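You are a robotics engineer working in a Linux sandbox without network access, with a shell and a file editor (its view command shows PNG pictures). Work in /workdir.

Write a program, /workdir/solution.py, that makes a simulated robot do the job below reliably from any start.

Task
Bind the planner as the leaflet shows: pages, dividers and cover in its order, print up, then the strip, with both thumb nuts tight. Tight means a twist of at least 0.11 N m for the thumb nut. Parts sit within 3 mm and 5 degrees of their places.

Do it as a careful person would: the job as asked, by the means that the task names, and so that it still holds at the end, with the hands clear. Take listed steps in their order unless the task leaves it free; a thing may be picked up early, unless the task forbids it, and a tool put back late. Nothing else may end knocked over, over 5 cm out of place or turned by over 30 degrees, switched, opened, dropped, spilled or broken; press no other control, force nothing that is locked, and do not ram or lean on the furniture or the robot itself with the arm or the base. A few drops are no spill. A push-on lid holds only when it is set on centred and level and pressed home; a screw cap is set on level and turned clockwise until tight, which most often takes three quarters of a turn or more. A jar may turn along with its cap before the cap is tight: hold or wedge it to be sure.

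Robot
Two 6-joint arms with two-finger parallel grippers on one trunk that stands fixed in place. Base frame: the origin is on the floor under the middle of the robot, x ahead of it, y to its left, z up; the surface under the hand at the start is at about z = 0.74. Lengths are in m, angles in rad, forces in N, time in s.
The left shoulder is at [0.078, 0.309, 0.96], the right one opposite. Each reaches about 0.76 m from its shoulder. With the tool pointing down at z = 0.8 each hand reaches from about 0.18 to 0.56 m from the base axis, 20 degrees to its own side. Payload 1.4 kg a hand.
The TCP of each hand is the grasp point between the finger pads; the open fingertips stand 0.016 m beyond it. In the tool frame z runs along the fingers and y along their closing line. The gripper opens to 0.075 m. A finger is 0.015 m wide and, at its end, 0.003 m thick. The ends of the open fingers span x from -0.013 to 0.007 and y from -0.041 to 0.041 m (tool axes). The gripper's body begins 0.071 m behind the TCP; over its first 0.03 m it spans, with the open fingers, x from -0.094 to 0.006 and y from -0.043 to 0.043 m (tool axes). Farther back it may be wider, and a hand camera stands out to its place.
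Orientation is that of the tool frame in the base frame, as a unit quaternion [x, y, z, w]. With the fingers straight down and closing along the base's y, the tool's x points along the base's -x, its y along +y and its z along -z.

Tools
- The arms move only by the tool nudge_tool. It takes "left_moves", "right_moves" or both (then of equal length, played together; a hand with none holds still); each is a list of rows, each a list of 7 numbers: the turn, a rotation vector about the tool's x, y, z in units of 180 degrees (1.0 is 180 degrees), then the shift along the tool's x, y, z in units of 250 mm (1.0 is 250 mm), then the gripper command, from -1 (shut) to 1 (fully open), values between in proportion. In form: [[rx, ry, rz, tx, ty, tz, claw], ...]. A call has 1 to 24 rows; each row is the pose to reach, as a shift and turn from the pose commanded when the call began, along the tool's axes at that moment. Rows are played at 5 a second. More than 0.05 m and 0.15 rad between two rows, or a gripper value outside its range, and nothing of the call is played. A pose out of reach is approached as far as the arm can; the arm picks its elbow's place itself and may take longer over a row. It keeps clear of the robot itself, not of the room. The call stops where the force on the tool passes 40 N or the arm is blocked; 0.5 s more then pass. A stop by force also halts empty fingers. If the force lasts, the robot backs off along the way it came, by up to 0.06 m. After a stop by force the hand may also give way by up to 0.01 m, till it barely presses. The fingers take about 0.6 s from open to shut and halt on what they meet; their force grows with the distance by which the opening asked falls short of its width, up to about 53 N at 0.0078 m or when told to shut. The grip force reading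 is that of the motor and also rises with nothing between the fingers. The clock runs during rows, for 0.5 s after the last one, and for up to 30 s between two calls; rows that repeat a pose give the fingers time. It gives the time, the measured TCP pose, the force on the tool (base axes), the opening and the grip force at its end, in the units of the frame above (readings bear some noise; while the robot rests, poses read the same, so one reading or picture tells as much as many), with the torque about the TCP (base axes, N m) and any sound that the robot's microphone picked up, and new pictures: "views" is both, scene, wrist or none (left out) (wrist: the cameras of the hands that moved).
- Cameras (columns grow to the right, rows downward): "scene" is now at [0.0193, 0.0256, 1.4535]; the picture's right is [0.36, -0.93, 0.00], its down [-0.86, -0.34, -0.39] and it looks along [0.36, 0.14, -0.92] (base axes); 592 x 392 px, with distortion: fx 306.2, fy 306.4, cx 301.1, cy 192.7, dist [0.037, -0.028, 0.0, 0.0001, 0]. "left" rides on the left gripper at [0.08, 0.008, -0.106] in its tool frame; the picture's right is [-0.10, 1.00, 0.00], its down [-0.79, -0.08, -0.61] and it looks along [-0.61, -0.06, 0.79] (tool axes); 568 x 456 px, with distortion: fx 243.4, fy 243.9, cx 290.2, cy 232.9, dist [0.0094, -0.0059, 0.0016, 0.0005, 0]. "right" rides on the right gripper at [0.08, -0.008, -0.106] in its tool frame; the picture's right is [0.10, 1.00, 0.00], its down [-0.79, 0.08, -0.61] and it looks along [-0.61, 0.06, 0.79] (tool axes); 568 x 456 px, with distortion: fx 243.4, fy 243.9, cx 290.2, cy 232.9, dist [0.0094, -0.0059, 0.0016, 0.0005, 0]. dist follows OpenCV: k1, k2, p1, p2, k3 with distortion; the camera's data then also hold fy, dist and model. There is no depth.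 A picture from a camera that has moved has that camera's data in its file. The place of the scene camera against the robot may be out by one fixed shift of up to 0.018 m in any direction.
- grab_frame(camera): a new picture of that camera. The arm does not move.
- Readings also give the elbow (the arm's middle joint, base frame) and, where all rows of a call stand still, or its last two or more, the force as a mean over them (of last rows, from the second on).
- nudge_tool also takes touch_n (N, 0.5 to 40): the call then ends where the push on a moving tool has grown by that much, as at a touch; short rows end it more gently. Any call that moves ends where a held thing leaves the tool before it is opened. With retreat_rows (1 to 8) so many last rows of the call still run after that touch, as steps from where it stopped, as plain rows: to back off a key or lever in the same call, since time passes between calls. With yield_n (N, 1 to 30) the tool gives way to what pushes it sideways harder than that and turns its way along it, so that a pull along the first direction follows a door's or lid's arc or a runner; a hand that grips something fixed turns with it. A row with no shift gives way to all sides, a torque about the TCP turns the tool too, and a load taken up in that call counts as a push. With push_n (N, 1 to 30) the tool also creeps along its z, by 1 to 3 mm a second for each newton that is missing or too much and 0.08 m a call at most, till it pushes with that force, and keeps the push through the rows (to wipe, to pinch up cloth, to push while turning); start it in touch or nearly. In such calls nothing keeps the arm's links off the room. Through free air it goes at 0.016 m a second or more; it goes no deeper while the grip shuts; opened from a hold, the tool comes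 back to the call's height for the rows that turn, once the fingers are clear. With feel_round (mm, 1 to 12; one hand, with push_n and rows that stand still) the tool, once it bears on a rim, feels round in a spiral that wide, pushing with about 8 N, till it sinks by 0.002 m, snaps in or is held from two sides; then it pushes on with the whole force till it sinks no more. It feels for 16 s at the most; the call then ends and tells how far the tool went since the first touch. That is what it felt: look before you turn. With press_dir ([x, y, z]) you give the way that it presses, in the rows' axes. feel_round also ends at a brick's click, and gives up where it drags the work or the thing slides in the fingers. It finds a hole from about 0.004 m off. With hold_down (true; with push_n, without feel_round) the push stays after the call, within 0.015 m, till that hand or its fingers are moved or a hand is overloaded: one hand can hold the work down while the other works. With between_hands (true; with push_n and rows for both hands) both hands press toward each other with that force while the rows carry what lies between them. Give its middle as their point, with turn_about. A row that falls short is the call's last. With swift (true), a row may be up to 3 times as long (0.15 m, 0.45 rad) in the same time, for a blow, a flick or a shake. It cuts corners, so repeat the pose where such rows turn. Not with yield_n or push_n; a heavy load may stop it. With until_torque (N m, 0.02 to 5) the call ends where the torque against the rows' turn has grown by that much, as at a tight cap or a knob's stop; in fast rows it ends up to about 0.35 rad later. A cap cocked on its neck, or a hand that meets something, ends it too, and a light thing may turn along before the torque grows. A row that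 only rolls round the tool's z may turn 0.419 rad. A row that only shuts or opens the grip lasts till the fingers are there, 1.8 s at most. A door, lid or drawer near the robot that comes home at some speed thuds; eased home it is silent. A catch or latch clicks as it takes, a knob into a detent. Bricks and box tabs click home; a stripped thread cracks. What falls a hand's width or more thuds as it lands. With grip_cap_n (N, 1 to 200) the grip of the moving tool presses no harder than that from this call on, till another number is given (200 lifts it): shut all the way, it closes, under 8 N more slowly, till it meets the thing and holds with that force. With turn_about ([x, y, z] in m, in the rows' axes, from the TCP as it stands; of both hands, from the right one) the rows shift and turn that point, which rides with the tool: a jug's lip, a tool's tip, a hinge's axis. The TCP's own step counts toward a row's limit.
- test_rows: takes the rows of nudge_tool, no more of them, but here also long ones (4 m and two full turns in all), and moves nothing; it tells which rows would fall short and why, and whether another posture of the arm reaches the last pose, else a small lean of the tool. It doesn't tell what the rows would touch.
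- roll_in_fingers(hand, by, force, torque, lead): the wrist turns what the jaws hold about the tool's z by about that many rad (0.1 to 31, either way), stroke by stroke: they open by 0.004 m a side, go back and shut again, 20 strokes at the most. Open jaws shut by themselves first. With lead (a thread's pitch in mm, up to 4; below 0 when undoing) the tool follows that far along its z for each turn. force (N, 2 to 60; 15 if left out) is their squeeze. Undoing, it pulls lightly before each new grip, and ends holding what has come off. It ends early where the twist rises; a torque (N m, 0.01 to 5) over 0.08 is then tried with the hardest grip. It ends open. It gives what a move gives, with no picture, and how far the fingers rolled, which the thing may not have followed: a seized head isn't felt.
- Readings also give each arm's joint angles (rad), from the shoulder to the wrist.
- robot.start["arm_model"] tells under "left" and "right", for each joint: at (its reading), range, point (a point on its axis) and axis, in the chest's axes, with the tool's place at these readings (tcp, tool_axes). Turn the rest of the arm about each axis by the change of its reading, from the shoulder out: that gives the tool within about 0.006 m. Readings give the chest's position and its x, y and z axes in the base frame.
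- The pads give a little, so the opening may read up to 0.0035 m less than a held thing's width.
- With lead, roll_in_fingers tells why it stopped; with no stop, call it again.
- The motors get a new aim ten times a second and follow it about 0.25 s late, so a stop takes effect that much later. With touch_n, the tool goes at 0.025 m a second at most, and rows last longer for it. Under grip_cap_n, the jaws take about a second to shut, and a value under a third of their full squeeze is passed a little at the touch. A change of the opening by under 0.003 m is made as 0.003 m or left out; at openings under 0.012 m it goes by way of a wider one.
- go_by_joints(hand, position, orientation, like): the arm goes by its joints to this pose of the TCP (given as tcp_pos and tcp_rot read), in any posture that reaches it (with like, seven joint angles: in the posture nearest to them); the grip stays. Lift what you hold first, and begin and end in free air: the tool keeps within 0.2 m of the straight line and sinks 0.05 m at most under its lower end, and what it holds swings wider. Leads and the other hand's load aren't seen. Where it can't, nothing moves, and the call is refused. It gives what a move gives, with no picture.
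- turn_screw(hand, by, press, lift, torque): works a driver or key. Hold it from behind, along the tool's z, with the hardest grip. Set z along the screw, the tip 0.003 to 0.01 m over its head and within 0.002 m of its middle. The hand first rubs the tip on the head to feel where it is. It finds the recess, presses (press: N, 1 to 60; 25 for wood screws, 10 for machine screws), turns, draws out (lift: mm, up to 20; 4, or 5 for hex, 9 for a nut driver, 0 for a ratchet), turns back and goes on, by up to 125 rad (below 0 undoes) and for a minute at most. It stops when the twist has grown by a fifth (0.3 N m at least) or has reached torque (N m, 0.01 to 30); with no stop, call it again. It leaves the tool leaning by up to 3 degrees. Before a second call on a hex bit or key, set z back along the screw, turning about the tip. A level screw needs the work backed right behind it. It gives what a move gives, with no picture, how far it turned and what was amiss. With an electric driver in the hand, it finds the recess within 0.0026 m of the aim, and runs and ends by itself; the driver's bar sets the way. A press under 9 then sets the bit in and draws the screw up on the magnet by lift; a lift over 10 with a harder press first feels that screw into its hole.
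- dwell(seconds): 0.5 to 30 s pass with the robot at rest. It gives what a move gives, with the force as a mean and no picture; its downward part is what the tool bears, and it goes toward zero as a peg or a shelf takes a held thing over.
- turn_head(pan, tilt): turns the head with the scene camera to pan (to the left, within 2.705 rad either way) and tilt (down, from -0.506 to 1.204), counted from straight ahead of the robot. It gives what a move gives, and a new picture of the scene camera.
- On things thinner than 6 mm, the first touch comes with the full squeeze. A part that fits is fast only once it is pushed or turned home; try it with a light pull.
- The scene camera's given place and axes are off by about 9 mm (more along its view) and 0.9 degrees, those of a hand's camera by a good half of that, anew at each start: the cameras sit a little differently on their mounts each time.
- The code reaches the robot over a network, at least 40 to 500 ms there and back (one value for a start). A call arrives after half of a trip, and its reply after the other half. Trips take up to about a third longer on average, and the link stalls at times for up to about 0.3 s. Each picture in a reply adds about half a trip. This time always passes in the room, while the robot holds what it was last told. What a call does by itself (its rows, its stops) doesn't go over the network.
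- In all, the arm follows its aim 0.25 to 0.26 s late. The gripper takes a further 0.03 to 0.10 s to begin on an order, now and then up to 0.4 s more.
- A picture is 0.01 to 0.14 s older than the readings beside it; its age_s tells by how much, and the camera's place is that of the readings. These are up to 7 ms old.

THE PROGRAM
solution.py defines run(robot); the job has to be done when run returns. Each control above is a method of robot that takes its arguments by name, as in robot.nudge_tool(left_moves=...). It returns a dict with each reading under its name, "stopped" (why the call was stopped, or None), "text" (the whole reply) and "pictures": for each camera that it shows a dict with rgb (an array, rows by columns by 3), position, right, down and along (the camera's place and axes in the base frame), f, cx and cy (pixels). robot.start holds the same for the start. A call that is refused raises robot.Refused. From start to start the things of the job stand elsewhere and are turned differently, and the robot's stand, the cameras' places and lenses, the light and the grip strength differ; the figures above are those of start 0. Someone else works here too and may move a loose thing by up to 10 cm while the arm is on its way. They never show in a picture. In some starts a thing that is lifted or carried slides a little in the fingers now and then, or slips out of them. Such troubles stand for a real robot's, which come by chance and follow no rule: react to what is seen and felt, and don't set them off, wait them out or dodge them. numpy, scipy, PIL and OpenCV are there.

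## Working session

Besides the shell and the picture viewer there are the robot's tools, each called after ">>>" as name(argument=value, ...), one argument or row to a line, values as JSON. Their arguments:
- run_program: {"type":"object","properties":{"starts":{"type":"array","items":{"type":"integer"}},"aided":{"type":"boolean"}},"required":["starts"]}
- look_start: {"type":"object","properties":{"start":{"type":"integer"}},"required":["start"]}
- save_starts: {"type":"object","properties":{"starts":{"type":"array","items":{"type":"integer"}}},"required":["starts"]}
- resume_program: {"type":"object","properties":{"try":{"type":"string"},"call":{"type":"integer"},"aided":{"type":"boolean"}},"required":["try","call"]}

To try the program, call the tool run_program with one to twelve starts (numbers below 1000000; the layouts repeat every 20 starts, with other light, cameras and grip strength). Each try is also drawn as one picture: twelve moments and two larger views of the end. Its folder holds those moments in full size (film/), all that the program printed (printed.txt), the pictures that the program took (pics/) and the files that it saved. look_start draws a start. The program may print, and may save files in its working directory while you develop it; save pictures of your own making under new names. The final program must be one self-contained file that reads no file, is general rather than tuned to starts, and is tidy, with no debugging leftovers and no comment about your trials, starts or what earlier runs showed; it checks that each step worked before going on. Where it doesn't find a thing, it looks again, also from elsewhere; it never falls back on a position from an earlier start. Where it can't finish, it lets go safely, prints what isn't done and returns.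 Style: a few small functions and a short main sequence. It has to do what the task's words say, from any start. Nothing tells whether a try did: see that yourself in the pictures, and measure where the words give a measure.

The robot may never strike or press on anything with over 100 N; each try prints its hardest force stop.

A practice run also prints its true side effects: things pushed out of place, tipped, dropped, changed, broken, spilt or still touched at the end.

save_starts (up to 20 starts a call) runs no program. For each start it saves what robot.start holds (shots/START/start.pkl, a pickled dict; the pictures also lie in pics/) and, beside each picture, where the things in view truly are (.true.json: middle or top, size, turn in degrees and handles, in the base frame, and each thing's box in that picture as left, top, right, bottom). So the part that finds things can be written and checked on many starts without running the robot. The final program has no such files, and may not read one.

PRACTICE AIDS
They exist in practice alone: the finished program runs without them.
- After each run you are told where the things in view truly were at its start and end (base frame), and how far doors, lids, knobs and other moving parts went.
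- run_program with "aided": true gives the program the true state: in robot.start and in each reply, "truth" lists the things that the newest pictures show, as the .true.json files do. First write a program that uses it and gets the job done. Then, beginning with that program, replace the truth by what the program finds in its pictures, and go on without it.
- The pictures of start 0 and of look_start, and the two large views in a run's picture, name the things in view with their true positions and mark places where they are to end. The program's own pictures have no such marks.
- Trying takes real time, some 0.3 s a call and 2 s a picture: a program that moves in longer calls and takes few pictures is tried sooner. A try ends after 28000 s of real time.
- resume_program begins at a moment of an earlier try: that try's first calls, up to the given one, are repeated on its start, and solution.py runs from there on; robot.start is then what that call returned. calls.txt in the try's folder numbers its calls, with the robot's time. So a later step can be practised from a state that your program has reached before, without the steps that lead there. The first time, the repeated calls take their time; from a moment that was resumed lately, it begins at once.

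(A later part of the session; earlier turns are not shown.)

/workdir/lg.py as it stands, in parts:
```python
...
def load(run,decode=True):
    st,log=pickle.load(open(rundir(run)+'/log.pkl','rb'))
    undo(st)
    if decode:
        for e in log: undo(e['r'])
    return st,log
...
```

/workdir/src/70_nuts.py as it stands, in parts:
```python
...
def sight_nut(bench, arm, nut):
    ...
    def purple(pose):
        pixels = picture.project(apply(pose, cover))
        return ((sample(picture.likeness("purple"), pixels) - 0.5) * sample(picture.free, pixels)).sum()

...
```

```bash
cd /workdir && sed -i 's/return ((sample(picture.likeness("purple"), pixels) - 0.5)/return ((sample(picture.likeness("purple"), pixels) - 0.3)/' src/70_nuts.py && cat > t79.py <<'E'
import lg,sys,os,numpy as np
for run in sorted(r for r in os.listdir('runs') if r[:3] in('037','038','039')):
    st,log=lg.load(run,False); n=0; last={}; near={}; out=[]
    for e in log:
        if e['call']=='note': continue
        n+=1; r=e['r']
        if 'left_tcp_pos' not in r: continue
        for k,(c,_) in last.items():
            d=min(np.linalg.norm(np.subtract(r[s+'_tcp_pos'],c)[:2])+10*max(0,r[s+'_tcp_pos'][2]-c[2]-.05) for s in('left','right'))
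            near[k]=min(near.get(k,9),d)
        for t in r.get('truth') or []:
            k=t['name']
            if 'nut' in k: continue
            if k in last and np.linalg.norm(np.subtract(t['centre'],last[k][0]))>.012 and near.get(k,9)>.12: out.append((last[k][1],n,k,last[k][0],t['centre']))
            last[k]=(t['centre'],n); near[k]=9
    if out: print(run,out[:4])
E
python3 t79.py | cut -c1-400; grep -l -i "moved\|someone" runs/*/calls.txt runs/*/printed.txt | head
```

```text
037_start20 [(83, 84, 'planner back cover', [0.41, 0.112, 0.764], [0.377, 0.145, 0.822]), (110, 111, 'green page block', [0.288, 0.427, 0.756], [0.303, 0.112, 0.809]), (145, 146, 'green page block', [0.306, 0.111, 0.818], [0.287, 0.427, 0.771]), (166, 167, 'green page block', [0.286, 0.426, 0.756], [0.304, 0.11, 0.808])]
037_start21 [(98, 99, 'green page block', [0.419, 0.425, 0.756], [0.405, 0.152, 0.807]), (131, 132, 'green divider', [0.412, -0.222, 0.753], [0.405, 0.158, 0.806]), (167, 168, 'yellow page block', [0.425, 0.338, 0.756], [0.405, 0.148, 0.808]), (195, 196, 'yellow divider', [0.409, -0.047, 0.753], [0.411, 0.154, 0.81])]
037_start23 [(78, 79, 'planner back cover', [0.483, 0.076, 0.764], [0.415, 0.069, 0.818]), (102, 103, 'green page block', [0.463, 0.368, 0.756], [0.413, 0.069, 0.805]), (134, 135, 'green divider', [0.448, -0.263, 0.753], [0.419, 0.069, 0.807]), (169, 170, 'yellow page block', [0.467, 0.28, 0.756], [0.41, 0.072, 0.806])]
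037_start24 [(115, 116, 'green page block', [0.462, 0.568, 0.756], [0.417, 0.276, 0.808]), (145, 146, 'green divider', [0.458, -0.051, 0.753], [0.427, 0.274, 0.81]), (172, 173, 'yellow page block', [0.449, 0.481, 0.756], [0.418, 0.276, 0.813])]
037_start26 [(93, 94, 'planner back cover', [0.482, 0.195, 0.764], [0.364, 0.164, 0.822]), (114, 115, 'green page block', [0.404, 0.449, 0.756], [0.365, 0.163, 0.808]), (144, 145, 'green divider', [0.398, -0.163, 0.753], [0.369, 0.167, 0.807]), (182, 183, 'yellow page block', [0.418, 0.361, 0.756], [0.362, 0.162, 0.811])]
037_start27 [(78, 79, 'planner back cover', [0.523, 0.269, 0.764], [0.372, 0.308, 0.82]), (93, 94, 'planner back cover', [0.373, 0.308, 0.764], [0.375, 0.247, 0.829]), (115, 116, 'green page block', [0.414, 0.592, 0.756], [0.382, 0.256, 0.808]), (147, 148, 'green divider', [0.416, -0.075, 0.753], [0.385, 0.242, 0.81])]
037_start29 [(78, 79, 'planner back cover', [0.492, 0.119, 0.764], [0.324, 0.108, 0.823]), (100, 101, 'green page block', [0.374, 0.394, 0.756], [0.383, 0.346, 0.762]), (120, 121, 'green page block', [0.385, 0.344, 0.763], [0.324, 0.109, 0.81]), (155, 156, 'green divider', [0.345, -0.255, 0.753], [0.327, 0.114, 0.806])]
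037_start31 [(97, 98, 'green page block', [0.314, 0.364, 0.756], [0.294, 0.102, 0.808]), (136, 137, 'green divider', [0.298, -0.263, 0.753], [0.296, 0.101, 0.807]), (169, 170, 'yellow page block', [0.31, 0.276, 0.756], [0.293, 0.101, 0.809]), (204, 205, 'yellow divider', [0.298, -0.087, 0.753], [0.301, 0.098, 0.806])]
037_start32 [(101, 102, 'green page block', [0.309, 0.581, 0.756], [0.29, 0.306, 0.81]), (134, 135, 'green divider', [0.27, -0.062, 0.753], [0.323, 0.25, 0.814]), (166, 167, 'yellow page block', [0.301, 0.494, 0.756], [0.286, 0.303, 0.81]), (206, 207, 'yellow divider', [0.286, 0.112, 0.753], [0.285, 0.307, 0.811])]
037_start34 [(78, 79, 'planner back cover', [0.452, 0.221, 0.764], [0.351, 0.181, 0.821]), (99, 100, 'green page block', [0.4, 0.48, 0.756], [0.349, 0.186, 0.807]), (135, 136, 'green divider', [0.384, -0.158, 0.753], [0.352, 0.189, 0.806]), (167, 168, 'yellow page block', [0.423, 0.395, 0.756], [0.352, 0.182, 0.811])]
037_start36 [(76, 77, 'planner back cover', [0.457, 0.225, 0.764], [0.386, 0.201, 0.826]), (98, 99, 'green page block', [0.389, 0.474, 0.756], [0.356, 0.202, 0.808]), (128, 129, 'green divider', [0.398, -0.163, 0.753], [0.359, 0.211, 0.806]), (167, 168, 'green divider', [0.374, 0.203, 0.752], [0.39, 0.473, 0.784])]
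037_start39 [(99, 100, 'green page block', [0.33, 0.426, 0.756], [0.332, 0.154, 0.811]), (137, 138, 'green divider', [0.337, -0.225, 0.753], [0.333, 0.16, 0.807]), (166, 167, 'yellow page block', [0.338, 0.338, 0.756], [0.33, 0.157, 0.81]), (195, 196, 'yellow divider', [0.34, -0.047, 0.753], [0.331, 0.162, 0.807])]
038_start20 [(93, 94, 'planner back cover', [0.432, 0.136, 0.764], [0.332, 0.132, 0.775]), (109, 110, 'planner back cover', [0.333, 0.135, 0.764], [0.319, 0.124, 0.827]), (136, 137, 'green page block', [0.288, 0.427, 0.756], [0.305, 0.113, 0.809]), (169, 170, 'green divider', [0.276, -0.218, 0.753], [0.31, 0.111, 0.809])]
038_start21 [(98, 99, 'green page block', [0.419, 0.425, 0.756], [0.433, 0.151, 0.805]), (128, 129, 'green divider', [0.412, -0.222, 0.753], [0.435, 0.158, 0.807])]
038_start22 [(77, 78, 'planner back cover', [0.441, 0.101, 0.764], [0.338, 0.076, 0.831]), (99, 100, 'green page block', [0.346, 0.365, 0.756], [0.333, 0.078, 0.808]), (135, 136, 'green divider', [0.348, -0.263, 0.753], [0.34, 0.076, 0.809]), (177, 178, 'yellow page block', [0.369, 0.281, 0.756], [0.335, 0.078, 0.81])]
038_start23 [(124, 125, 'green page block', [0.463, 0.368, 0.756], [0.417, 0.066, 0.81]), (160, 161, 'green divider', [0.448, -0.264, 0.753], [0.423, 0.07, 0.807]), (203, 204, 'yellow page block', [0.467, 0.28, 0.756], [0.417, 0.069, 0.808]), (234, 235, 'yellow divider', [0.448, -0.087, 0.753], [0.423, 0.069, 0.808])]
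038_start24 [(98, 99, 'planner back cover', [0.454, 0.276, 0.764], [0.422, 0.309, 0.832]), (113, 114, 'planner back cover', [0.42, 0.309, 0.764], [0.422, 0.278, 0.834]), (134, 135, 'green page block', [0.461, 0.568, 0.756], [0.421, 0.278, 0.816]), (168, 169, 'green divider', [0.458, -0.051, 0.753], [0.429, 0.271, 0.816])]
038_start25 [(76, 77, 'planner back cover', [0.555, 0.079, 0.764], [0.387, 0.132, 0.824]), (99, 100, 'green page block', [0.414, 0.396, 0.756], [0.389, 0.132, 0.806]), (141, 142, 'green divider', [0.379, -0.217, 0.753], [0.394, 0.139, 0.808]), (172, 173, 'yellow page block', [0.404, 0.31, 0.756], [0.393, 0.13, 0.808])]
038_start26 [(76, 77, 'planner back cover', [0.517, 0.153, 0.764], [0.366, 0.195, 0.833]), (99, 100, 'green page block', [0.404, 0.449, 0.756], [0.363, 0.196, 0.808]), (135, 136, 'green divider', [0.398, -0.162, 0.753], [0.367, 0.205, 0.808]), (165, 166, 'yellow page block', [0.419, 0.361, 0.756], [0.362, 0.197, 0.808])]
038_start28 [(78, 79, 'planner back cover', [0.447, 0.192, 0.764], [0.367, 0.199, 0.832]), (102, 103, 'green page block', [0.355, 0.478, 0.756], [0.316, 0.222, 0.813]), (143, 144, 'green divider', [0.342, -0.156, 0.753], [0.328, 0.179, 0.811]), (177, 178, 'yellow page block', [0.358, 0.39, 0.756], [0.313, 0.222, 0.813])]
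038_start30 [(85, 86, 'green page block', [0.3, 0.602, 0.756], [0.392, 0.315, 0.813]), (118, 119, 'green divider', [0.319, -0.073, 0.753], [0.41, 0.27, 0.817]), (147, 148, 'yellow page block', [0.298, 0.514, 0.756], [0.393, 0.311, 0.814]), (187, 188, 'yellow divider', [0.288, 0.101, 0.753], [0.391, 0.318, 0.808])]
038_start33 [(100, 101, 'green page block', [0.367, 0.587, 0.756], [0.322, 0.312, 0.814]), (133, 134, 'green divider', [0.348, -0.063, 0.753], [0.365, 0.252, 0.818]), (166, 167, 'yellow page block', [0.367, 0.499, 0.756], [0.32, 0.313, 0.813]), (197, 198, 'yellow divider', [0.348, 0.113, 0.753], [0.321, 0.308, 0.815])]
038_start34 [(98, 99, 'planner back cover', [0.452, 0.221, 0.764], [0.348, 0.18, 0.821]), (120, 121, 'green page block', [0.4, 0.481, 0.756], [0.35, 0.183, 0.813]), (153, 154, 'green divider', [0.384, -0.158, 0.753], [0.349, 0.187, 0.803]), (192, 193, 'yellow page block', [0.424, 0.395, 0.756], [0.351, 0.178, 0.809])]
038_start39 [(78, 79, 'planner back cover', [0.352, 0.179, 0.764], [0.342, 0.15, 0.832]), (100, 101, 'green page block', [0.33, 0.427, 0.756], [0.33, 0.154, 0.808]), (135, 136, 'green divider', [0.337, -0.222, 0.753], [0.339, 0.158, 0.812]), (174, 175, 'yellow page block', [0.338, 0.339, 0.756], [0.332, 0.149, 0.809])]
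039_start21 [(98, 99, 'green page block', [0.419, 0.425, 0.756], [0.434, 0.151, 0.805]), (209, 210, 'green divider', [0.412, -0.221, 0.753], [0.436, 0.159, 0.807]), (244, 246, 'green page block', [0.432, 0.152, 0.747], [0.421, 0.137, 0.747]), (249, 250, 'planner back cover', [0.415, 0.132, 0.764], [0.407, 0.122, 0.764])]
039_start23 [(101, 102, 'green page block', [0.463, 0.369, 0.756], [0.419, 0.068, 0.811]), (209, 210, 'green divider', [0.448, -0.263, 0.753], [0.424, 0.068, 0.806])]
039_start24 [(78, 79, 'planner back cover', [0.454, 0.276, 0.764], [0.421, 0.306, 0.83]), (93, 94, 'planner back cover', [0.421, 0.309, 0.764], [0.422, 0.278, 0.835]), (115, 116, 'green page block', [0.461, 0.568, 0.756], [0.419, 0.278, 0.815]), (251, 252, 'green page block', [0.418, 0.28, 0.824], [0.462, 0.57, 0.768])]
039_start28 [(78, 79, 'planner back cover', [0.447, 0.193, 0.764], [0.373, 0.199, 0.832]), (102, 103, 'green page block', [0.355, 0.477, 0.756], [0.316, 0.221, 0.812]), (205, 206, 'green page block', [0.31, 0.212, 0.819], [0.344, 0.47, 0.782]), (227, 228, 'green page block', [0.352, 0.475, 0.756], [0.313, 0.216, 0.815])]
runs/006_start2/printed.txt
runs/011_start11/printed.txt
runs/011_start14/printed.txt
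```

```bash
cd /workdir && python3 build.py && python3 build.py dev && wc -l src/*.py solution.py && ls runs | tail -5 && cat build.py
```

```text
   194 src/10_head.py
   340 src/20_vision.py
   259 src/30_arm.py
   193 src/40_find.py
   156 src/50_plan.py
   293 src/60_handle.py
   148 src/70_nuts.py
    49 src/80_main.py
  1713 solution.py
  3345 total
040_start44
040_start48
040_start54
041_start54
042_start54
import glob,sys,re
src=''.join(open(f).read() for f in sorted(glob.glob('/workdir/src/*.py')))
open('/workdir/core.py','w').write(src+'\n\ndef note(tag, **kw): pass\n')
if len(sys.argv)>1:
    if sys.argv[1]=='final': open('/workdir/solution.py','w').write(re.sub(r'(?m)^ *note\(.*\n','',src))
    else: open('/workdir/solution.py','w').write(src+'\n\n'+open('/workdir/devwrap.py').read()+'\n\n'+''.join(open(f).read() for f in sys.argv[1:] if f!='dev')+'\n\nrun = logged(run)\n')
```

```bash
cd /workdir && cat src/10_head.py src/20_vision.py src/30_arm.py
```

```text
"""Binds the post-bound planner: threads pages, dividers, cover and strip on the posts and screws the nuts tight.

Poses are 4x4 matrices in the base frame. A part's frame lies in the middle of its top face, x along its
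length and y toward its holes. A hand's frame has the tool's axes and lies between the fingertips.
"""
import functools
import itertools
from dataclasses import dataclass, field, replace

import cv2
import numpy as np
from scipy.ndimage import gaussian_filter1d
from scipy.optimize import least_squares
from scipy.spatial.transform import Rotation

TABLE = 0.74
TRAY, RAILS = TABLE + 0.004, TABLE + 0.012
FAR_EDGE = 0.66
POST_TOP = TABLE + 0.0475
CLEAR = POST_TOP + 0.022
HOLE_X, HOLE_Y, HOLE_RADIUS = 0.052, 0.018, 0.003
NUT_HEIGHT, NUT_RADIUS, CHAMFER = 0.0135, 0.00968, 0.00155
OPEN, FULL_GRIP = 0.075, 55

# Colours against the white cloth: log(red / green), log(blue / green), log(brightness).
TINTS = {
    "pale green": (-0.26, -0.18, 0.0), "green": (-0.57, -0.46, -0.35),
    "pale yellow": (0.05, -0.44, 0.1), "yellow": (0.15, -1.15, 0.05),
    "pale pink": (0.27, 0.12, 0.05), "pink": (0.62, 0.23, -0.08),
    "purple": (0.18, 0.36, -0.1), "brown": (0.27, -0.29, -0.65), "wood": (0.27, -0.52, -0.25),
    "white": (0.0, 0.0, 0.0), "grey": (0.0, 0.02, -0.8),
}


@dataclass(eq=False)
class Part:
    name: str
    tint: str
    thick: float
    length: float = 0.150
    width: float = 0.056
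    corner: float = 0.004
    hole_y: float = HOLE_Y
    post: tuple = (0.0, 0.0)
    misses: int = 0
    turned: float = 0.0
    printed: bool = False
    on_posts: bool = False
    tight: bool = False
    pose: np.ndarray = None
    tried: list = field(default_factory=list)

    @property
    def round(self):
        return self.length == self.width


PLANNER = Part("planner", "purple", 0.05, length=0.174)


class Trouble(Exception):
    """A step did not work out and may be tried again."""


class Missing(Exception):
    """Something that the job needs is not to be had."""


# ---------------------------------------------------------------- geometry

def turn(vector):
    return cv2.Rodrigues(np.array(vector, float))[0]


def turn_of(matrix):
    return Rotation.from_matrix(matrix[:3, :3]).as_rotvec()


def frame(position=(0, 0, 0), axes=None):
    pose = np.eye(4)
    pose[:3, 3] = position
    if axes is not None:
        pose[:3, :3] = axes
    return pose


def inverse(pose):
    return frame(-pose[:3, :3].T @ pose[:3, 3], pose[:3, :3].T)


def step_of(numbers):
    """The pose given by a shift and a rotation vector."""
    return frame(numbers[:3], turn(numbers[3:6]))


def numbers_of(pose):
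    return np.r_[pose[:3, 3], turn_of(pose)]


def apply(pose, points):
    return np.asarray(points) @ pose[:3, :3].T + pose[:3, 3]


def flat(x, y, z, yaw):
    return frame((x, y, z), turn((0, 0, yaw)))


def yaw_of(pose):
    return np.arctan2(pose[1, 0], pose[0, 0])


def tilt_of(pose):
    return np.arccos(min(1.0, abs(pose[2, 2])))


def levelled(pose, z=None):
    return flat(pose[0, 3], pose[1, 3], pose[2, 3] if z is None else z, yaw_of(pose))


def raised(pose, height):
    return frame((0, 0, height)) @ pose


def apart(a, b):
    return np.linalg.norm(a[:2, 3] - b[:2, 3])


def between(a, b, share):
    swing = turn(share * turn_of(b[:3, :3] @ a[:3, :3].T))
    return frame(a[:3, 3] + share * (b[:3, 3] - a[:3, 3]), swing @ a[:3, :3])


def wrap(angle):
    return (angle + np.pi) % (2 * np.pi) - np.pi


def squared_up(axes):
    return Rotation.from_matrix(np.array(axes, float).T).as_matrix()


HALF_TURN = flat(0, 0, 0, np.pi)
JOINTS = [0, 1, 3, 4, 5, 6]


def same_way_round(pose, other):
    return pose if abs(wrap(yaw_of(pose) - yaw_of(other))) < np.pi / 2 else pose @ HALF_TURN


class Chain:
    """Kinematics of one arm: a turret, three joints in an upright plane, a sideways lean and a roll."""

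    def __init__(self, model, chest):
        self.at = np.array(model["at"])[JOINTS]
        self.low, self.high = np.array(model["range"])[JOINTS].T
        self.points = np.array(model["point"])[JOINTS] + chest
        self.axes = np.array([a / np.linalg.norm(a) for a in np.array(model["axis"])[JOINTS]])
        self.home = frame(np.array(model["tcp"]) + chest, squared_up(model["tool_axes"]))
        p = self.points
        wrist = p[5] + self.axes[5] * ((p[4] - p[5]) @ self.axes[5])
        self.wrist = apply(inverse(self.home), wrist)
        self.links = np.linalg.norm([(p[1] - p[0]) * (1, 1, 0), p[2] - p[1], p[3] - p[2], wrist - p[3]], axis=1)
        self.zero = self.angles(self.home)
        self.signs = np.array([np.sign(self.angles(self.forward(self.at + 0.05 * e)) - self.zero) @ e
                               for e in np.eye(6)])

    def forward(self, joints):
        pose = np.eye(4)
        for point, axis, angle in zip(self.points, self.axes, joints - self.at):
            swing = turn(axis * angle)
            pose = pose @ frame(point - swing @ point, swing)
        return pose @ self.home

    def angles(self, pose):
        offset, upper, fore, last = self.links
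        wrist = apply(pose, self.wrist)
        dx, dy = wrist[:2] - self.points[0, :2]
        turret = np.arctan2(dy, dx)
        axes = turn((0, 0, -turret)) @ pose[:3, :3]
        dip = np.arctan2(axes[0, 2], axes[2, 2]) % (2 * np.pi)
        across = np.array([np.cos(dip), 0, -np.sin(dip)]) @ axes
        out = np.hypot(dx, dy) - offset - last * np.sin(dip)
        up = wrist[2] - self.points[1, 2] - last * np.cos(dip)
        bend = np.arccos(np.clip((out ** 2 + up ** 2 - upper ** 2 - fore ** 2) / (2 * upper * fore), -1, 1))
        shoulder = np.arctan2(out, up) - np.arctan2(fore * np.sin(bend), upper + fore * np.cos(bend))
        lean = np.arcsin(np.clip(axes[1, 2], -1, 1))
        return np.array([turret, shoulder, bend, dip - shoulder - bend, lean, np.arctan2(across[1], across[0])])

    def backward(self, pose):
        return self.at + self.signs * (self.angles(pose) - self.zero)

    def room(self, joints):
        """How far (rad) the nearest joint is from its stop, or the elbow from being nearly straight."""
        bend = self.zero[2] + joints[2] - self.at[2]
        return min((joints - self.low).min(), (self.high - joints).min(), 0.5 * (bend - 0.15))


# ---------------------------------------------------------------- pictures

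def camera_pose(shot):
    return frame(shot["position"], squared_up([shot["right"], shot["down"], shot["along"]]))


class Picture:
    """One picture with the camera's pose, its colours and the pixels that are hidden by the hand."""

    def __init__(self, shot, pose, white=None):
        self.rgb, self.pose = shot["rgb"].astype(np.float32), pose
        self.focal, self.middle = np.array([shot["f"], shot["fy"]]), np.array([shot["cx"], shot["cy"]])
        self.lens = np.array(shot["dist"], float)
        self.free = np.ones(self.rgb.shape[:2], np.float32)
        self.white = white

    def project(self, points):
        p = apply(inverse(self.pose), points)
        depth = np.maximum(p[..., 2], 1e-3)
        x, y = p[..., 0] / depth, p[..., 1] / depth
        k1, k2, p1, p2, k3 = self.lens
        r = np.minimum(x * x + y * y, 2.5)
        gain = 1 + r * (k1 + r * (k2 + r * k3))
        bent = [x * gain + 2 * p1 * x * y + p2 * (r + 2 * x * x), y * gain + p1 * (r + 2 * y * y) + 2 * p2 * x * y]
        return np.stack(bent, -1) * self.focal + self.middle

    def hide(self, corners, margin=3):
        ahead = corners[apply(inverse(self.pose), corners)[:, 2] > 0.01]
        if len(ahead):
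            hull = cv2.convexHull(np.clip(self.project(ahead), -3000, 3000).round().astype(np.int32))
            cv2.fillConvexPoly(self.free, hull, 0)
            cv2.polylines(self.free, [hull], True, 0, 2 * margin)

    def find_white(self):
        """The colour of the table cloth in this picture."""
        pixels = self.project(grid(np.array([0.45, 0.15]), 0.6, 0.005, TABLE) * (0.35, 1, 1) + (0.3, 0, 0))
        rgb = sample(self.rgb, pixels)[sample(self.free, pixels) > 0.9]
        rgb = rgb[rgb.max(1) < 250]
        return np.median(rgb[rgb.min(1) >= np.percentile(rgb.min(1), 80)], 0)

    def tint_of(self, rgb):
        log = np.log(np.float32(rgb / self.white) + 0.03)
        return np.stack([log[..., 0] - log[..., 1], log[..., 2] - log[..., 1], log.max(-1)], -1)

    def tints(self):
        return self.tint_of(cv2.GaussianBlur(self.rgb, (0, 0), 0.7))

    def odds(self):
        """For each tint, how likely each pixel is to show it, allowing for colours that are washed out by glare."""
        red, blue, light = np.array(list(TINTS.values())).T
        logs = np.c_[red, 0 * red, blue]
        colours = self.white * (np.exp(logs + (light - logs.max(1))[:, None]) - 0.03)
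        weights, distance = np.float32((25, 25, 5)), np.float32(30)
        seen = self.tints.reshape(-1, 3) * weights
        for glare in (0.0, 0.15, 0.3, 0.45, 0.6, 0.75):
            known = self.tint_of(np.minimum(colours * np.exp(glare), 255)) * weights
            squares = (known ** 2).sum(1)[:, None] - 2 * known @ seen.T + np.einsum("ij,ij->i", seen, seen)
            distance = np.minimum(distance, np.sqrt(abs(squares)) + 5 * glare)
        odds = np.exp(-distance)
        return dict(zip(TINTS, (odds / (odds.sum(0) + 1e-5)).reshape(-1, *self.free.shape)))

    def likeness(self, tint):
        """For each pixel, from 0 to 1, how much it looks like that tint rather than any other."""
        if tint == "brass":
            return np.clip(-0.7 - 2 * self.tints[..., 1], 0, 1)
        if tint != "wood":
            return self.odds[tint]
        brownish, light = self.odds["wood"] + self.odds["brown"], self.tints[..., 2]
        around = (cv2.blur(brownish * light, (71, 71)) + 0.3 * TINTS["brown"][2]) / (cv2.blur(brownish, (71, 71)) + 0.3)
        return brownish * np.clip(0.1 + 3.5 * (light - around), 0.2, 1)


def sample(image, pixels):
    places = np.clip(pixels, -9, 2000).astype(np.float32).reshape(len(pixels), -1, 2)
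    return cv2.remap(image, places, None, cv2.INTER_LINEAR).reshape(pixels.shape[:-1] + image.shape[2:])


def grid(middle, radius, spacing, z):
    ticks = np.arange(-radius, radius, spacing)
    x, y = np.meshgrid(middle[0] + ticks, middle[1] + ticks)
    return np.dstack([x, y, np.full_like(x, z)])


def beyond(part, pose, points):
    """How far the points lie outside the part's outline; below zero inside it."""
    local = abs(apply(inverse(pose), points)[..., :2]) - (part.length / 2, part.width / 2) + part.corner
    return np.linalg.norm(np.maximum(local, 0), axis=-1) + np.minimum(local.max(-1), 0) - part.corner


@functools.cache
def outline_kernel(part, yaw, spacing):
    """Weights that add up a part's face and take off the band around it."""
    half = int((part.length / 2 + 0.017) / spacing)
    outside = beyond(part, flat(0, 0, 0, yaw), grid((spacing / 2,) * 2, (half + 0.5) * spacing - 1e-6, spacing, 0))
    face, band = outside < -0.002 * part.round, (outside > 0.002) & (outside < 0.010)
    return np.float32(face / face.sum() - band / band.sum())


def find_shapes(picture, part, middle, radius, z, count=1):
    """The best places (score, level pose) for the part's outline within a radius; either way round."""
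    spacing = 0.0025 if radius < 0.15 or part.width < 0.03 else 0.005
    points = grid(middle, radius + 0.09, spacing, z)
    likeness, pixels = picture.likeness(part.tint), picture.project(points)
    evidence = sample(likeness, pixels)
    if part.round:
        evidence = np.minimum(evidence, sample(likeness, picture.project(points - (0, 0, 0.8 * part.thick))))
    evidence = (evidence - 0.5) * sample(picture.free, pixels)
    yaws = np.radians(np.arange(0, 180, 180 if part.round else 4))
    scores = np.array([cv2.filter2D(evidence, -1, outline_kernel(part, yaw, spacing), borderType=cv2.BORDER_CONSTANT)
                       for yaw in yaws])
    best, yaws = scores.max(0), yaws[scores.argmax(0)]
    best[(np.linalg.norm(points[..., :2] - middle, axis=2) > radius) | (points[..., 0] > FAR_EDGE)] = -1
    found = []
    for _ in range(count):
        at = np.unravel_index(best.argmax(), best.shape)
        found.append((float(best[at]), flat(*points[at], yaws[at])))
        best[np.linalg.norm(points - points[at], axis=2) < (0.018 if part.round else 0.05)] = -1
    return found


def rim(part):
    """Points on the edge of the part's top face, and the outward direction at each."""
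    if part.round:
        return part.corner * circle(40) - (0, 0, CHAMFER), circle(40)
    x, y = part.length / 2 - part.corner, part.width / 2 - part.corner
    rows = [(u, s * y, 0, s) for s in (1, -1) for u in np.linspace(-x, x, 40)]
    rows += [(s * x, v, s, 0) for s in (1, -1) for v in np.linspace(-y, y, int(part.width / 0.0025))]
    rows += [(s * x, t * y, s * np.cos(a), t * np.sin(a))
             for s in (1, -1) for t in (1, -1) for a in (0.3, 0.65, 0.95, 1.3)]
    rows = np.array(rows)
    normals = np.c_[rows[:, 2:], np.zeros(len(rows))]
    return np.c_[rows[:, :2], np.zeros(len(rows))] + part.corner * normals, normals


def holes(part):
    return np.zeros((1, 3)) if part.round else np.array([(s * HOLE_X, part.hole_y, 0) for s in (-1, 1)])


def circle(count):
    angles = np.arange(count) * 2 * np.pi / count
    return np.c_[np.cos(angles), np.sin(angles), np.zeros(count)]


def hole_rims(part):
    ring = circle(16)
    return np.vstack([hole + HOLE_RADIUS * ring for hole in holes(part)]), np.vstack([-ring, -ring])


def facing(picture, pose, points, normals):
    return ((apply(inverse(pose), picture.pose[:3, 3]) - points) * normals).sum(1) > 0


def find_edges(picture, image, pose, points, normals, reach):
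    """Looks across each edge point for the steepest change nearby; gives its pixel, direction and strength."""
    pixels = picture.project(apply(pose, points))
    tangent = picture.project(apply(pose, points + 1e-3 * np.cross((0, 0, 1), normals))) - pixels
    tangent /= np.linalg.norm(tangent, axis=1)[:, None] + 1e-9
    out = tangent[:, ::-1] * (1, -1)
    out *= np.sign(((picture.project(apply(pose, points + 1e-3 * normals)) - pixels) * out).sum(1))[:, None]
    ticks = np.arange(-reach - 2, reach + 2.01, 0.25)
    line = pixels[:, None] + ticks[:, None] * out[:, None]
    profile = sum(sample(image, line + k * tangent[:, None]) for k in (-0.7, 0, 0.7)) / 3
    slope = 4 * gaussian_filter1d(profile, 2.0, axis=1, order=1)
    steep = np.linalg.norm(slope, axis=2) if slope.ndim == 3 else np.maximum(-slope, 0)
    steep *= sample(picture.free, line) > 0.99
    peak = (steep >= np.roll(steep, 1, 1)) & (steep > np.roll(steep, -1, 1)) & (abs(ticks) <= reach)
    k = np.clip((steep * peak * np.exp(-(ticks / reach) ** 2)).argmax(1), 1, len(ticks) - 2)
    before, here, after = (steep[np.arange(len(k)), k + d] for d in (-1, 0, 1))
    shift = ticks[k] + 0.25 * np.clip(0.5 * (before - after) / np.minimum(before - 2 * here + after, -1e-6), -1, 1)
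< truncated lines 368-505 >
...in (before, after))
    changes = [abs(sample(new, pixels) - sample(old, hung))[seen].sum() for pixels in (stayed, hung)]
    note('pull', stayed=changes[0], hung=changes[1], count=seen.sum())
    return changes[0] <= changes[1]


def box(pose, part, grow=0.0):
    """The corners of the part at that pose."""
    halves = (part.length / 2 + grow, part.width / 2 + grow)
    return apply(pose, [(x * halves[0], y * halves[1], z) for x in (1, -1) for y in (1, -1) for z in (0, -part.thick)])


def finger_corners(side, opening):
    """The corners of one finger in the hand's frame."""
    rows = [(0.006, 0, 0), (0.006, 0.003, 0), (-0.004, 0, 0), (-0.004, 0.003, 0), (-0.05, 0, -0.048),
            (-0.09, 0, -0.08), (0.006, 0, -0.085), (0.006, 0.032, -0.072), (-0.05, 0.032, -0.072)]
    return (np.array(rows) + (0, opening / 2, 0)) * (1, side, 1)


PALM = np.array([(x, y, z) for x in (0.008, -0.094) for y in (0.075, -0.075) for z in (-0.082, -0.125)])


def find_tip(brightest, near):
    """The pixel of a dark fingertip that points up in the picture."""
    left, top = (near - 24).astype(int)
    patch = cv2.resize(brightest[top:top + 56, left:left + 48], None, fx=4, fy=4, interpolation=cv2.INTER_CUBIC)
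    finger, ground = np.percentile(patch[-40:], 15), np.percentile(patch[:100], 50)
    _, labels = cv2.connectedComponents(np.uint8(patch < 0.5 * (finger + ground)))
    rows, columns = np.nonzero(labels == np.bincount(labels[-1][labels[-1] > 0], minlength=2).argmax())
    return (np.array([columns[rows < rows.min() + 5].mean(), rows.min()]) + 0.5) / 4 - 0.5 + (left, top)


# ---------------------------------------------------------------- arms

TIP = frame((0, 0, 0.016))
WRIST = np.array((-0.04, 0, -0.073))
TIP_MARKS = np.array([(0.0053, y, -0.0007) for y in (-0.0398, 0.0398)])
LEADS = np.array([(-7, -25, -17, -12, -12.5, -9), (7, 20, 13, 9.5, 12.5, 9)]) / 1000
PLAY = np.array([0.003, 0.0015, 0.0003, 0.0008, 0.0014, 0.001])
ENOUGH, AMPLE = 0.04, 0.25
STEADY_REACH = 0.555


def pointing(yaw, pitch=0.0, roll=0.0):
    """A hand that points down, its camera behind it as seen along the yaw, leaning forward by the pitch."""
    return frame(axes=turn((0, 0, yaw)) @ turn((roll, 0, 0)) @ turn((0, np.pi - pitch, 0)))


class Arm:
    """One arm: what its readings truly mean, and moves that allow for the friction and play in its joints."""

    def __init__(self, robot, side):
        start = robot.start
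        self.robot, self.side = robot, side
        self.chain = Chain(start["arm_model"][side], np.array(start["chest position"]))
        self.offsets, self.heading, self.slack, self.joints = np.zeros((4, 6))
        self.trim = np.zeros_like(LEADS)
        self.base, self.white, self.claw, self.load, self.grasp = np.eye(4), None, OPEN, None, None
        self.stopped, self.caution = "", 0.0
        self.read(start)
        self.eye = self.mount = inverse(self.hand_at(self.joints)) @ camera_pose(start["pictures"][side])
        self.rest()

    def read(self, reply):
        axes = Rotation.from_quat(reply[self.side + "_tcp_rot"]).as_matrix()
        self.note_joints(self.chain.backward(frame(reply[self.side + "_tcp_pos"], axes)))
        self.reply, self.opening = reply, reply[self.side + "_opening"]

    def note_joints(self, joints):
        self.slack = np.clip(self.slack + joints - self.joints, -PLAY, PLAY)
        self.joints = joints

    def hand_at(self, joints):
        return self.base @ self.chain.forward(joints + self.offsets) @ TIP

    def joints_for(self, hand):
        return self.chain.backward(inverse(self.base) @ hand @ inverse(TIP)) - self.offsets

    @property
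    def hand(self):
        return self.hand_at(self.joints - self.slack)

    @property
    def carried(self):
        return self.hand @ inverse(self.grasp)

    def polar(self, point):
        """Bearing and distance of a point from the arm's first axis."""
        x, y = point[:2] - self.chain.points[0, :2]
        return np.arctan2(y, x), np.hypot(x, y)

    def spot(self, bearing, distance, z):
        return np.r_[self.chain.points[0, :2] + distance * np.array([np.cos(bearing), np.sin(bearing)]), z]

    def room(self, hand):
        """How far (rad) the pose is from the joints' stops and from bringing the hand or its camera to the body."""
        joints = self.joints_for(hand)
        room = self.chain.room(joints)
        if room < 0 or hand[0, 3] > 0.36:
            return room
        tip = self.chain.forward(joints) @ TIP
        camera, wrist = (tip @ self.mount)[:3, 3], apply(tip, WRIST)
        gaps = [max(abs(camera) - (0.195, 0.46, 0.868)), self.polar(camera)[1] - 0.08,
                max(abs(wrist) - (0.238, 0.488, 0.895)), self.polar(tip[:3, 3])[1] - 0.175]
        return min(room, 10 * (min(gaps) - self.caution))

    def ease(self, hand):
        """The room at the pose and on the way up from it; more than ample counts as ample."""
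        room = min(self.room(hand), AMPLE)
        return room if room < 0 else min(room, self.room(raised(hand, max(0.01, CLEAR - hand[2, 3]))))

    def placing(self, part, pose, grasp):
        """The hand's pose that puts the part there with that grasp; a round part is turned to suit the arm."""
        if part.round:
            pose = flat(*pose[:3, 3], self.polar(pose[:3, 3])[0] / 2 - yaw_of(grasp @ pointing(0)))
        return pose @ grasp

    def rest(self):
        """Makes the present pose the aim, after a call that has left the aim unknown."""
        tool = self.chain.forward(self.joints)
        like = self.reply[self.side + "_joint angles"]
        try:
            self.read(self.robot.go_by_joints(hand=self.side, position=tool[:3, 3].tolist(), like=like,
                                              orientation=Rotation.from_matrix(tool[:3, :3]).as_quat().tolist()))
        except self.robot.Refused:
            pass
        self.aim, self.heading = tool, np.zeros(6)

    def play(self, aims, passing=None, **options):
        """Sends the aims to the arm, with rows in between where they lie far apart. Tells whether all were reached."""
        rows = []
        for a, b in zip([self.aim] + aims, aims):
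            step = numbers_of(inverse(a) @ b)
            count = int(max(np.linalg.norm(step[:3]) / 0.048, np.linalg.norm(step[3:]) / 0.145)) + 1
            rows += [between(a, b, (k + 1) / count) for k in range(count)]
        for first in range(0, len(rows), 24):
            steps = [numbers_of(inverse(self.aim) @ row) for row in rows[first:first + 24]]
            moves = [[*map(float, s[3:] / np.pi), *map(float, s[:3] / 0.25), 2 * self.claw / OPEN - 1] for s in steps]
            reply = self.robot.nudge_tool(**{self.side + "_moves": moves}, **options)
            if passing is not None and first + 24 >= len(rows):
                for joints in passing:
                    self.note_joints(joints)
            self.read(reply)
            self.aim, self.stopped = rows[first + len(steps) - 1], reply["stopped"] or ""
            self.caution = min(self.caution + 0.004 * ("robot's body" in reply["text"]), 0.016)
            if reply["stopped"] or "out of reach" in reply["text"]:
                self.rest()
                return False
        return True

    def aim_for(self, motors, heading):
        """The aim that brings the joints there: ahead of each by what its friction holds back on that heading."""
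        load = np.clip(self.polar(self.chain.forward(motors)[:3, 3])[1] / 0.4, 0.6, 1.15)
        down, up = LEADS * (1, load, 1, 1, 1, 1) + self.trim
        return self.chain.forward(motors + (up + down + heading * (up - down)) / 2)

    def follow(self, path, hold=4, learn=0.5, **options):
        """Moves through the joint angles and learns from how closely the joints arrive."""
        aims, motors, slack = [], [self.joints], self.slack
        for joints in path:
            slack = np.where(abs(joints + slack - motors[-1]) > 3e-4, np.sign(joints + slack - motors[-1]) * PLAY, slack)
            motors.append(joints + slack)
            change = motors[-1] - motors[-2]
            self.heading = np.where(abs(change) > 3e-4, np.sign(change), self.heading)
            if not aims:
                aims.append(self.aim_for(motors[0], 0.8 * self.heading))
            aims.append(self.aim_for(motors[-1], self.heading))
        done = self.play(aims + aims[-1:] * hold, passing=motors[:-2] if len(motors) > 5 else None, **options)
        if done and hold > 2:
            lesson = learn * np.clip(motors[-1] - self.joints, -0.008, 0.008)
            self.trim = np.clip(self.trim + lesson * [self.heading < 0, self.heading > 0], -0.015, 0.015)
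        return done

    def line(self, start, target, step):
        """Joint angles on the way round the arm's foot to the target, closer together toward the end."""
        ends = []
        for hand in (start, target):
            (bearing, distance), yaw = self.polar(hand[:3, 3]), yaw_of(hand @ pointing(0))
            lean = turn_of(flat(0, 0, 0, -yaw) @ hand @ pointing(0))
            ends.append(np.r_[bearing, distance, hand[2, 3], bearing + wrap(yaw - bearing), lean])
        change = ends[1] - ends[0]
        span = max(np.linalg.norm(change[:3] * (ends[0][1], 1, 1)) / step, np.linalg.norm(change[3:]) / 0.11, 1e-6)
        left = [k for k in [*np.arange(int(span) + 1, 0, -1) - 0.2, 0.4, 0.2, 0.08] if k < span - 0.05]
        ways = [ends[1] - change * k / span for k in left + [0]]
        return [self.joints_for(frame(self.spot(*w[:3]), turn((0, 0, w[3])) @ turn(w[4:])) @ pointing(0)) for w in ways]

    def move(self, *targets, step=0.03, **options):
        """Moves the hand through the targets."""
        legs = zip((self.hand,) + targets, targets)
        return self.follow([joints for start, target in legs for joints in self.line(start, target, step)], **options)

    def travel(self, target, **options):
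        """Goes up clear of the posts, across and down to the target."""
        here = self.hand
        over = [raised(hand, CLEAR - hand[2, 3]) for hand in (here, target) if hand[2, 3] < CLEAR]
        near = apart(here, target) < 0.025 and np.linalg.norm(turn_of(inverse(here) @ target)) < 0.2
        return self.move(*([] if near else over), target, **options)

    def home_in(self, target):
        """Comes down on the target with every joint in motion, which ends most closely where it is meant to."""
        joints = self.joints_for(target)
        back = self.joints_for(raised(target, 0.015)) - joints
        back = np.where(back < -1e-4, -1, 1) * np.maximum(abs(back), 0.018)
        self.move(self.hand_at(joints + back), hold=1)
        return self.follow([joints + share * back for share in (0.7, 0.45, 0.25, 0.1, 0)])

    def park(self):
        bearing = 0.7 if self.side == "left" else -0.7
        target = frame(self.spot(bearing, 0.28, 0.95)) @ pointing(bearing)
        if np.linalg.norm((self.hand - target)[:3, 3]) > 0.03:
            self.travel(target, hold=1, step=0.04)

    def relax(self):
        """Takes the lead off the joints, so that they do not creep on."""
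        self.heading = np.zeros(6)
        self.play([self.aim_for(self.joints, self.heading)])

    def grip(self, opening, **options):
        self.claw = opening
        self.play([self.aim] * 3, **options)

    def look(self):
        """A new picture of the hand's camera, with the hand itself masked."""
        shot = self.robot.grab_frame(camera=self.side)["pictures"][self.side]
        picture = Picture(shot, self.hand @ self.eye, self.white)
        for corners in (finger_corners(1, self.opening), finger_corners(-1, self.opening), PALM):
            picture.hide(apply(self.hand, corners))
        return picture

    def view(self, point, height, yaw=0.0, pitch=0.1, roll=0.0):
        """A pose in reach from which the camera, that high over the point, sees it clear of the fingers; or None."""
        for share, more in itertools.product((1, 0.5, 0), (0, 0.12, -0.12, 0.25, -0.25, 0.4, 0.55)):
            axes = pointing(self.polar(point)[0] + share * yaw, min(pitch + more, 0.7), roll)[:3, :3]
            ray = axes @ (-0.25, 0, 1)
            hand = frame(point + ray * height / ray[2] - axes @ self.eye[:3, 3], axes)
            hand[2, 3] = max(hand[2, 3], CLEAR)
            if self.room(hand) > 0.08:
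                return hand
        return None


def fit_arm(arm, views, tips, lens, height):
    """Fits the joints' offsets and the camera's place so that all views agree on one level part at that height."""
    def use(x):
        arm.offsets, arm.eye, arm.base = np.r_[0, x[:5]], arm.mount @ step_of(x[5:11]), frame((0, 0, x[11]))

    def misses(x):
        use(x)
        lens.pose, spot = arm.eye, inverse(flat(x[12], x[13], height, x[14]))
        errors = [numbers_of(spot @ arm.hand_at(joints) @ arm.eye @ seen) for joints, seen in views]
        errors = np.ravel(errors / spreads(0.0007, 0.0007, 0.006, 0.0025))
        errors = np.r_[errors, [] if tips is None else (lens.project(TIP_MARKS) - tips).ravel() / 0.4]
        return np.r_[np.arcsinh(errors / 2) * 2, x[:12] / np.repeat([0.04, 0.006, 0.01, 0.003], [5, 3, 3, 1])]

    last = arm.hand_at(views[-1][0]) @ arm.eye @ views[-1][1]
    use(least_squares(misses, np.r_[np.zeros(12), last[:2, 3], yaw_of(last)], x_scale=0.01).x)
    drift = np.mean([(arm.hand_at(joints) - arm.chain.forward(joints) @ TIP)[:2, 3] for joints, _ in views], 0)
    arm.base[:2, 3] = -drift


VIEWS = [(0.21, 0, 0.15, 0), (0.24, 0.6, 0.0, 0.15), (0.17, 1.1, 0.35, -0.2), (0.19, 0.4, 0.5, 0.25),
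         (0.17, 0, -0.1, -0.25), (0.25, -0.3, 0.45, -0.1), (0.18, -1.1, 0.1, 0.25), (0.21, -0.7, 0.4, -0.25),
         (0.16, -0.2, 0.25, 0.1), (0.19, 0.3, 0.1, -0.1)]


def calibrate(arm, part):
    """Looks at one resting part from many sides to learn where the hand and its camera truly are."""
    views, brightest, height = [], 0, part.pose[2, 3]
    for above, yaw, pitch, roll in VIEWS:
        middle = part.pose[:3, 3]
        hand = arm.view(middle, above, yaw, pitch, roll)
        if hand is None or not arm.move(hand):
            continue
        picture = arm.look()
        brightest = np.maximum(brightest, picture.rgb.max(2))
        _, rough = find_shapes(picture, part, middle[:2], 0.12, height)[0]
        pose, share = fit_part(picture, part, same_way_round(rough, part.pose), spreads(0.01, 0.01, 0.06, 0.1))
        note('cal', share=share, pose=pose)
        if share > 0.8:
            views.append((arm.joints - arm.slack, inverse(picture.pose) @ pose))
            fit_arm(arm, views, None, picture, height)
            part.pose = levelled(arm.hand @ arm.eye @ views[-1][1], height)
    if len(views) < 4:
        return False
    picture.pose = arm.eye
    tips = np.array([find_tip(brightest, near) for near in picture.project(TIP_MARKS)])
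    fit_arm(arm, views, tips, picture, height)
    note('calibrated', side=arm.side, views=len(views), offsets=arm.offsets, base=arm.base, eye=arm.eye)
    return True
```

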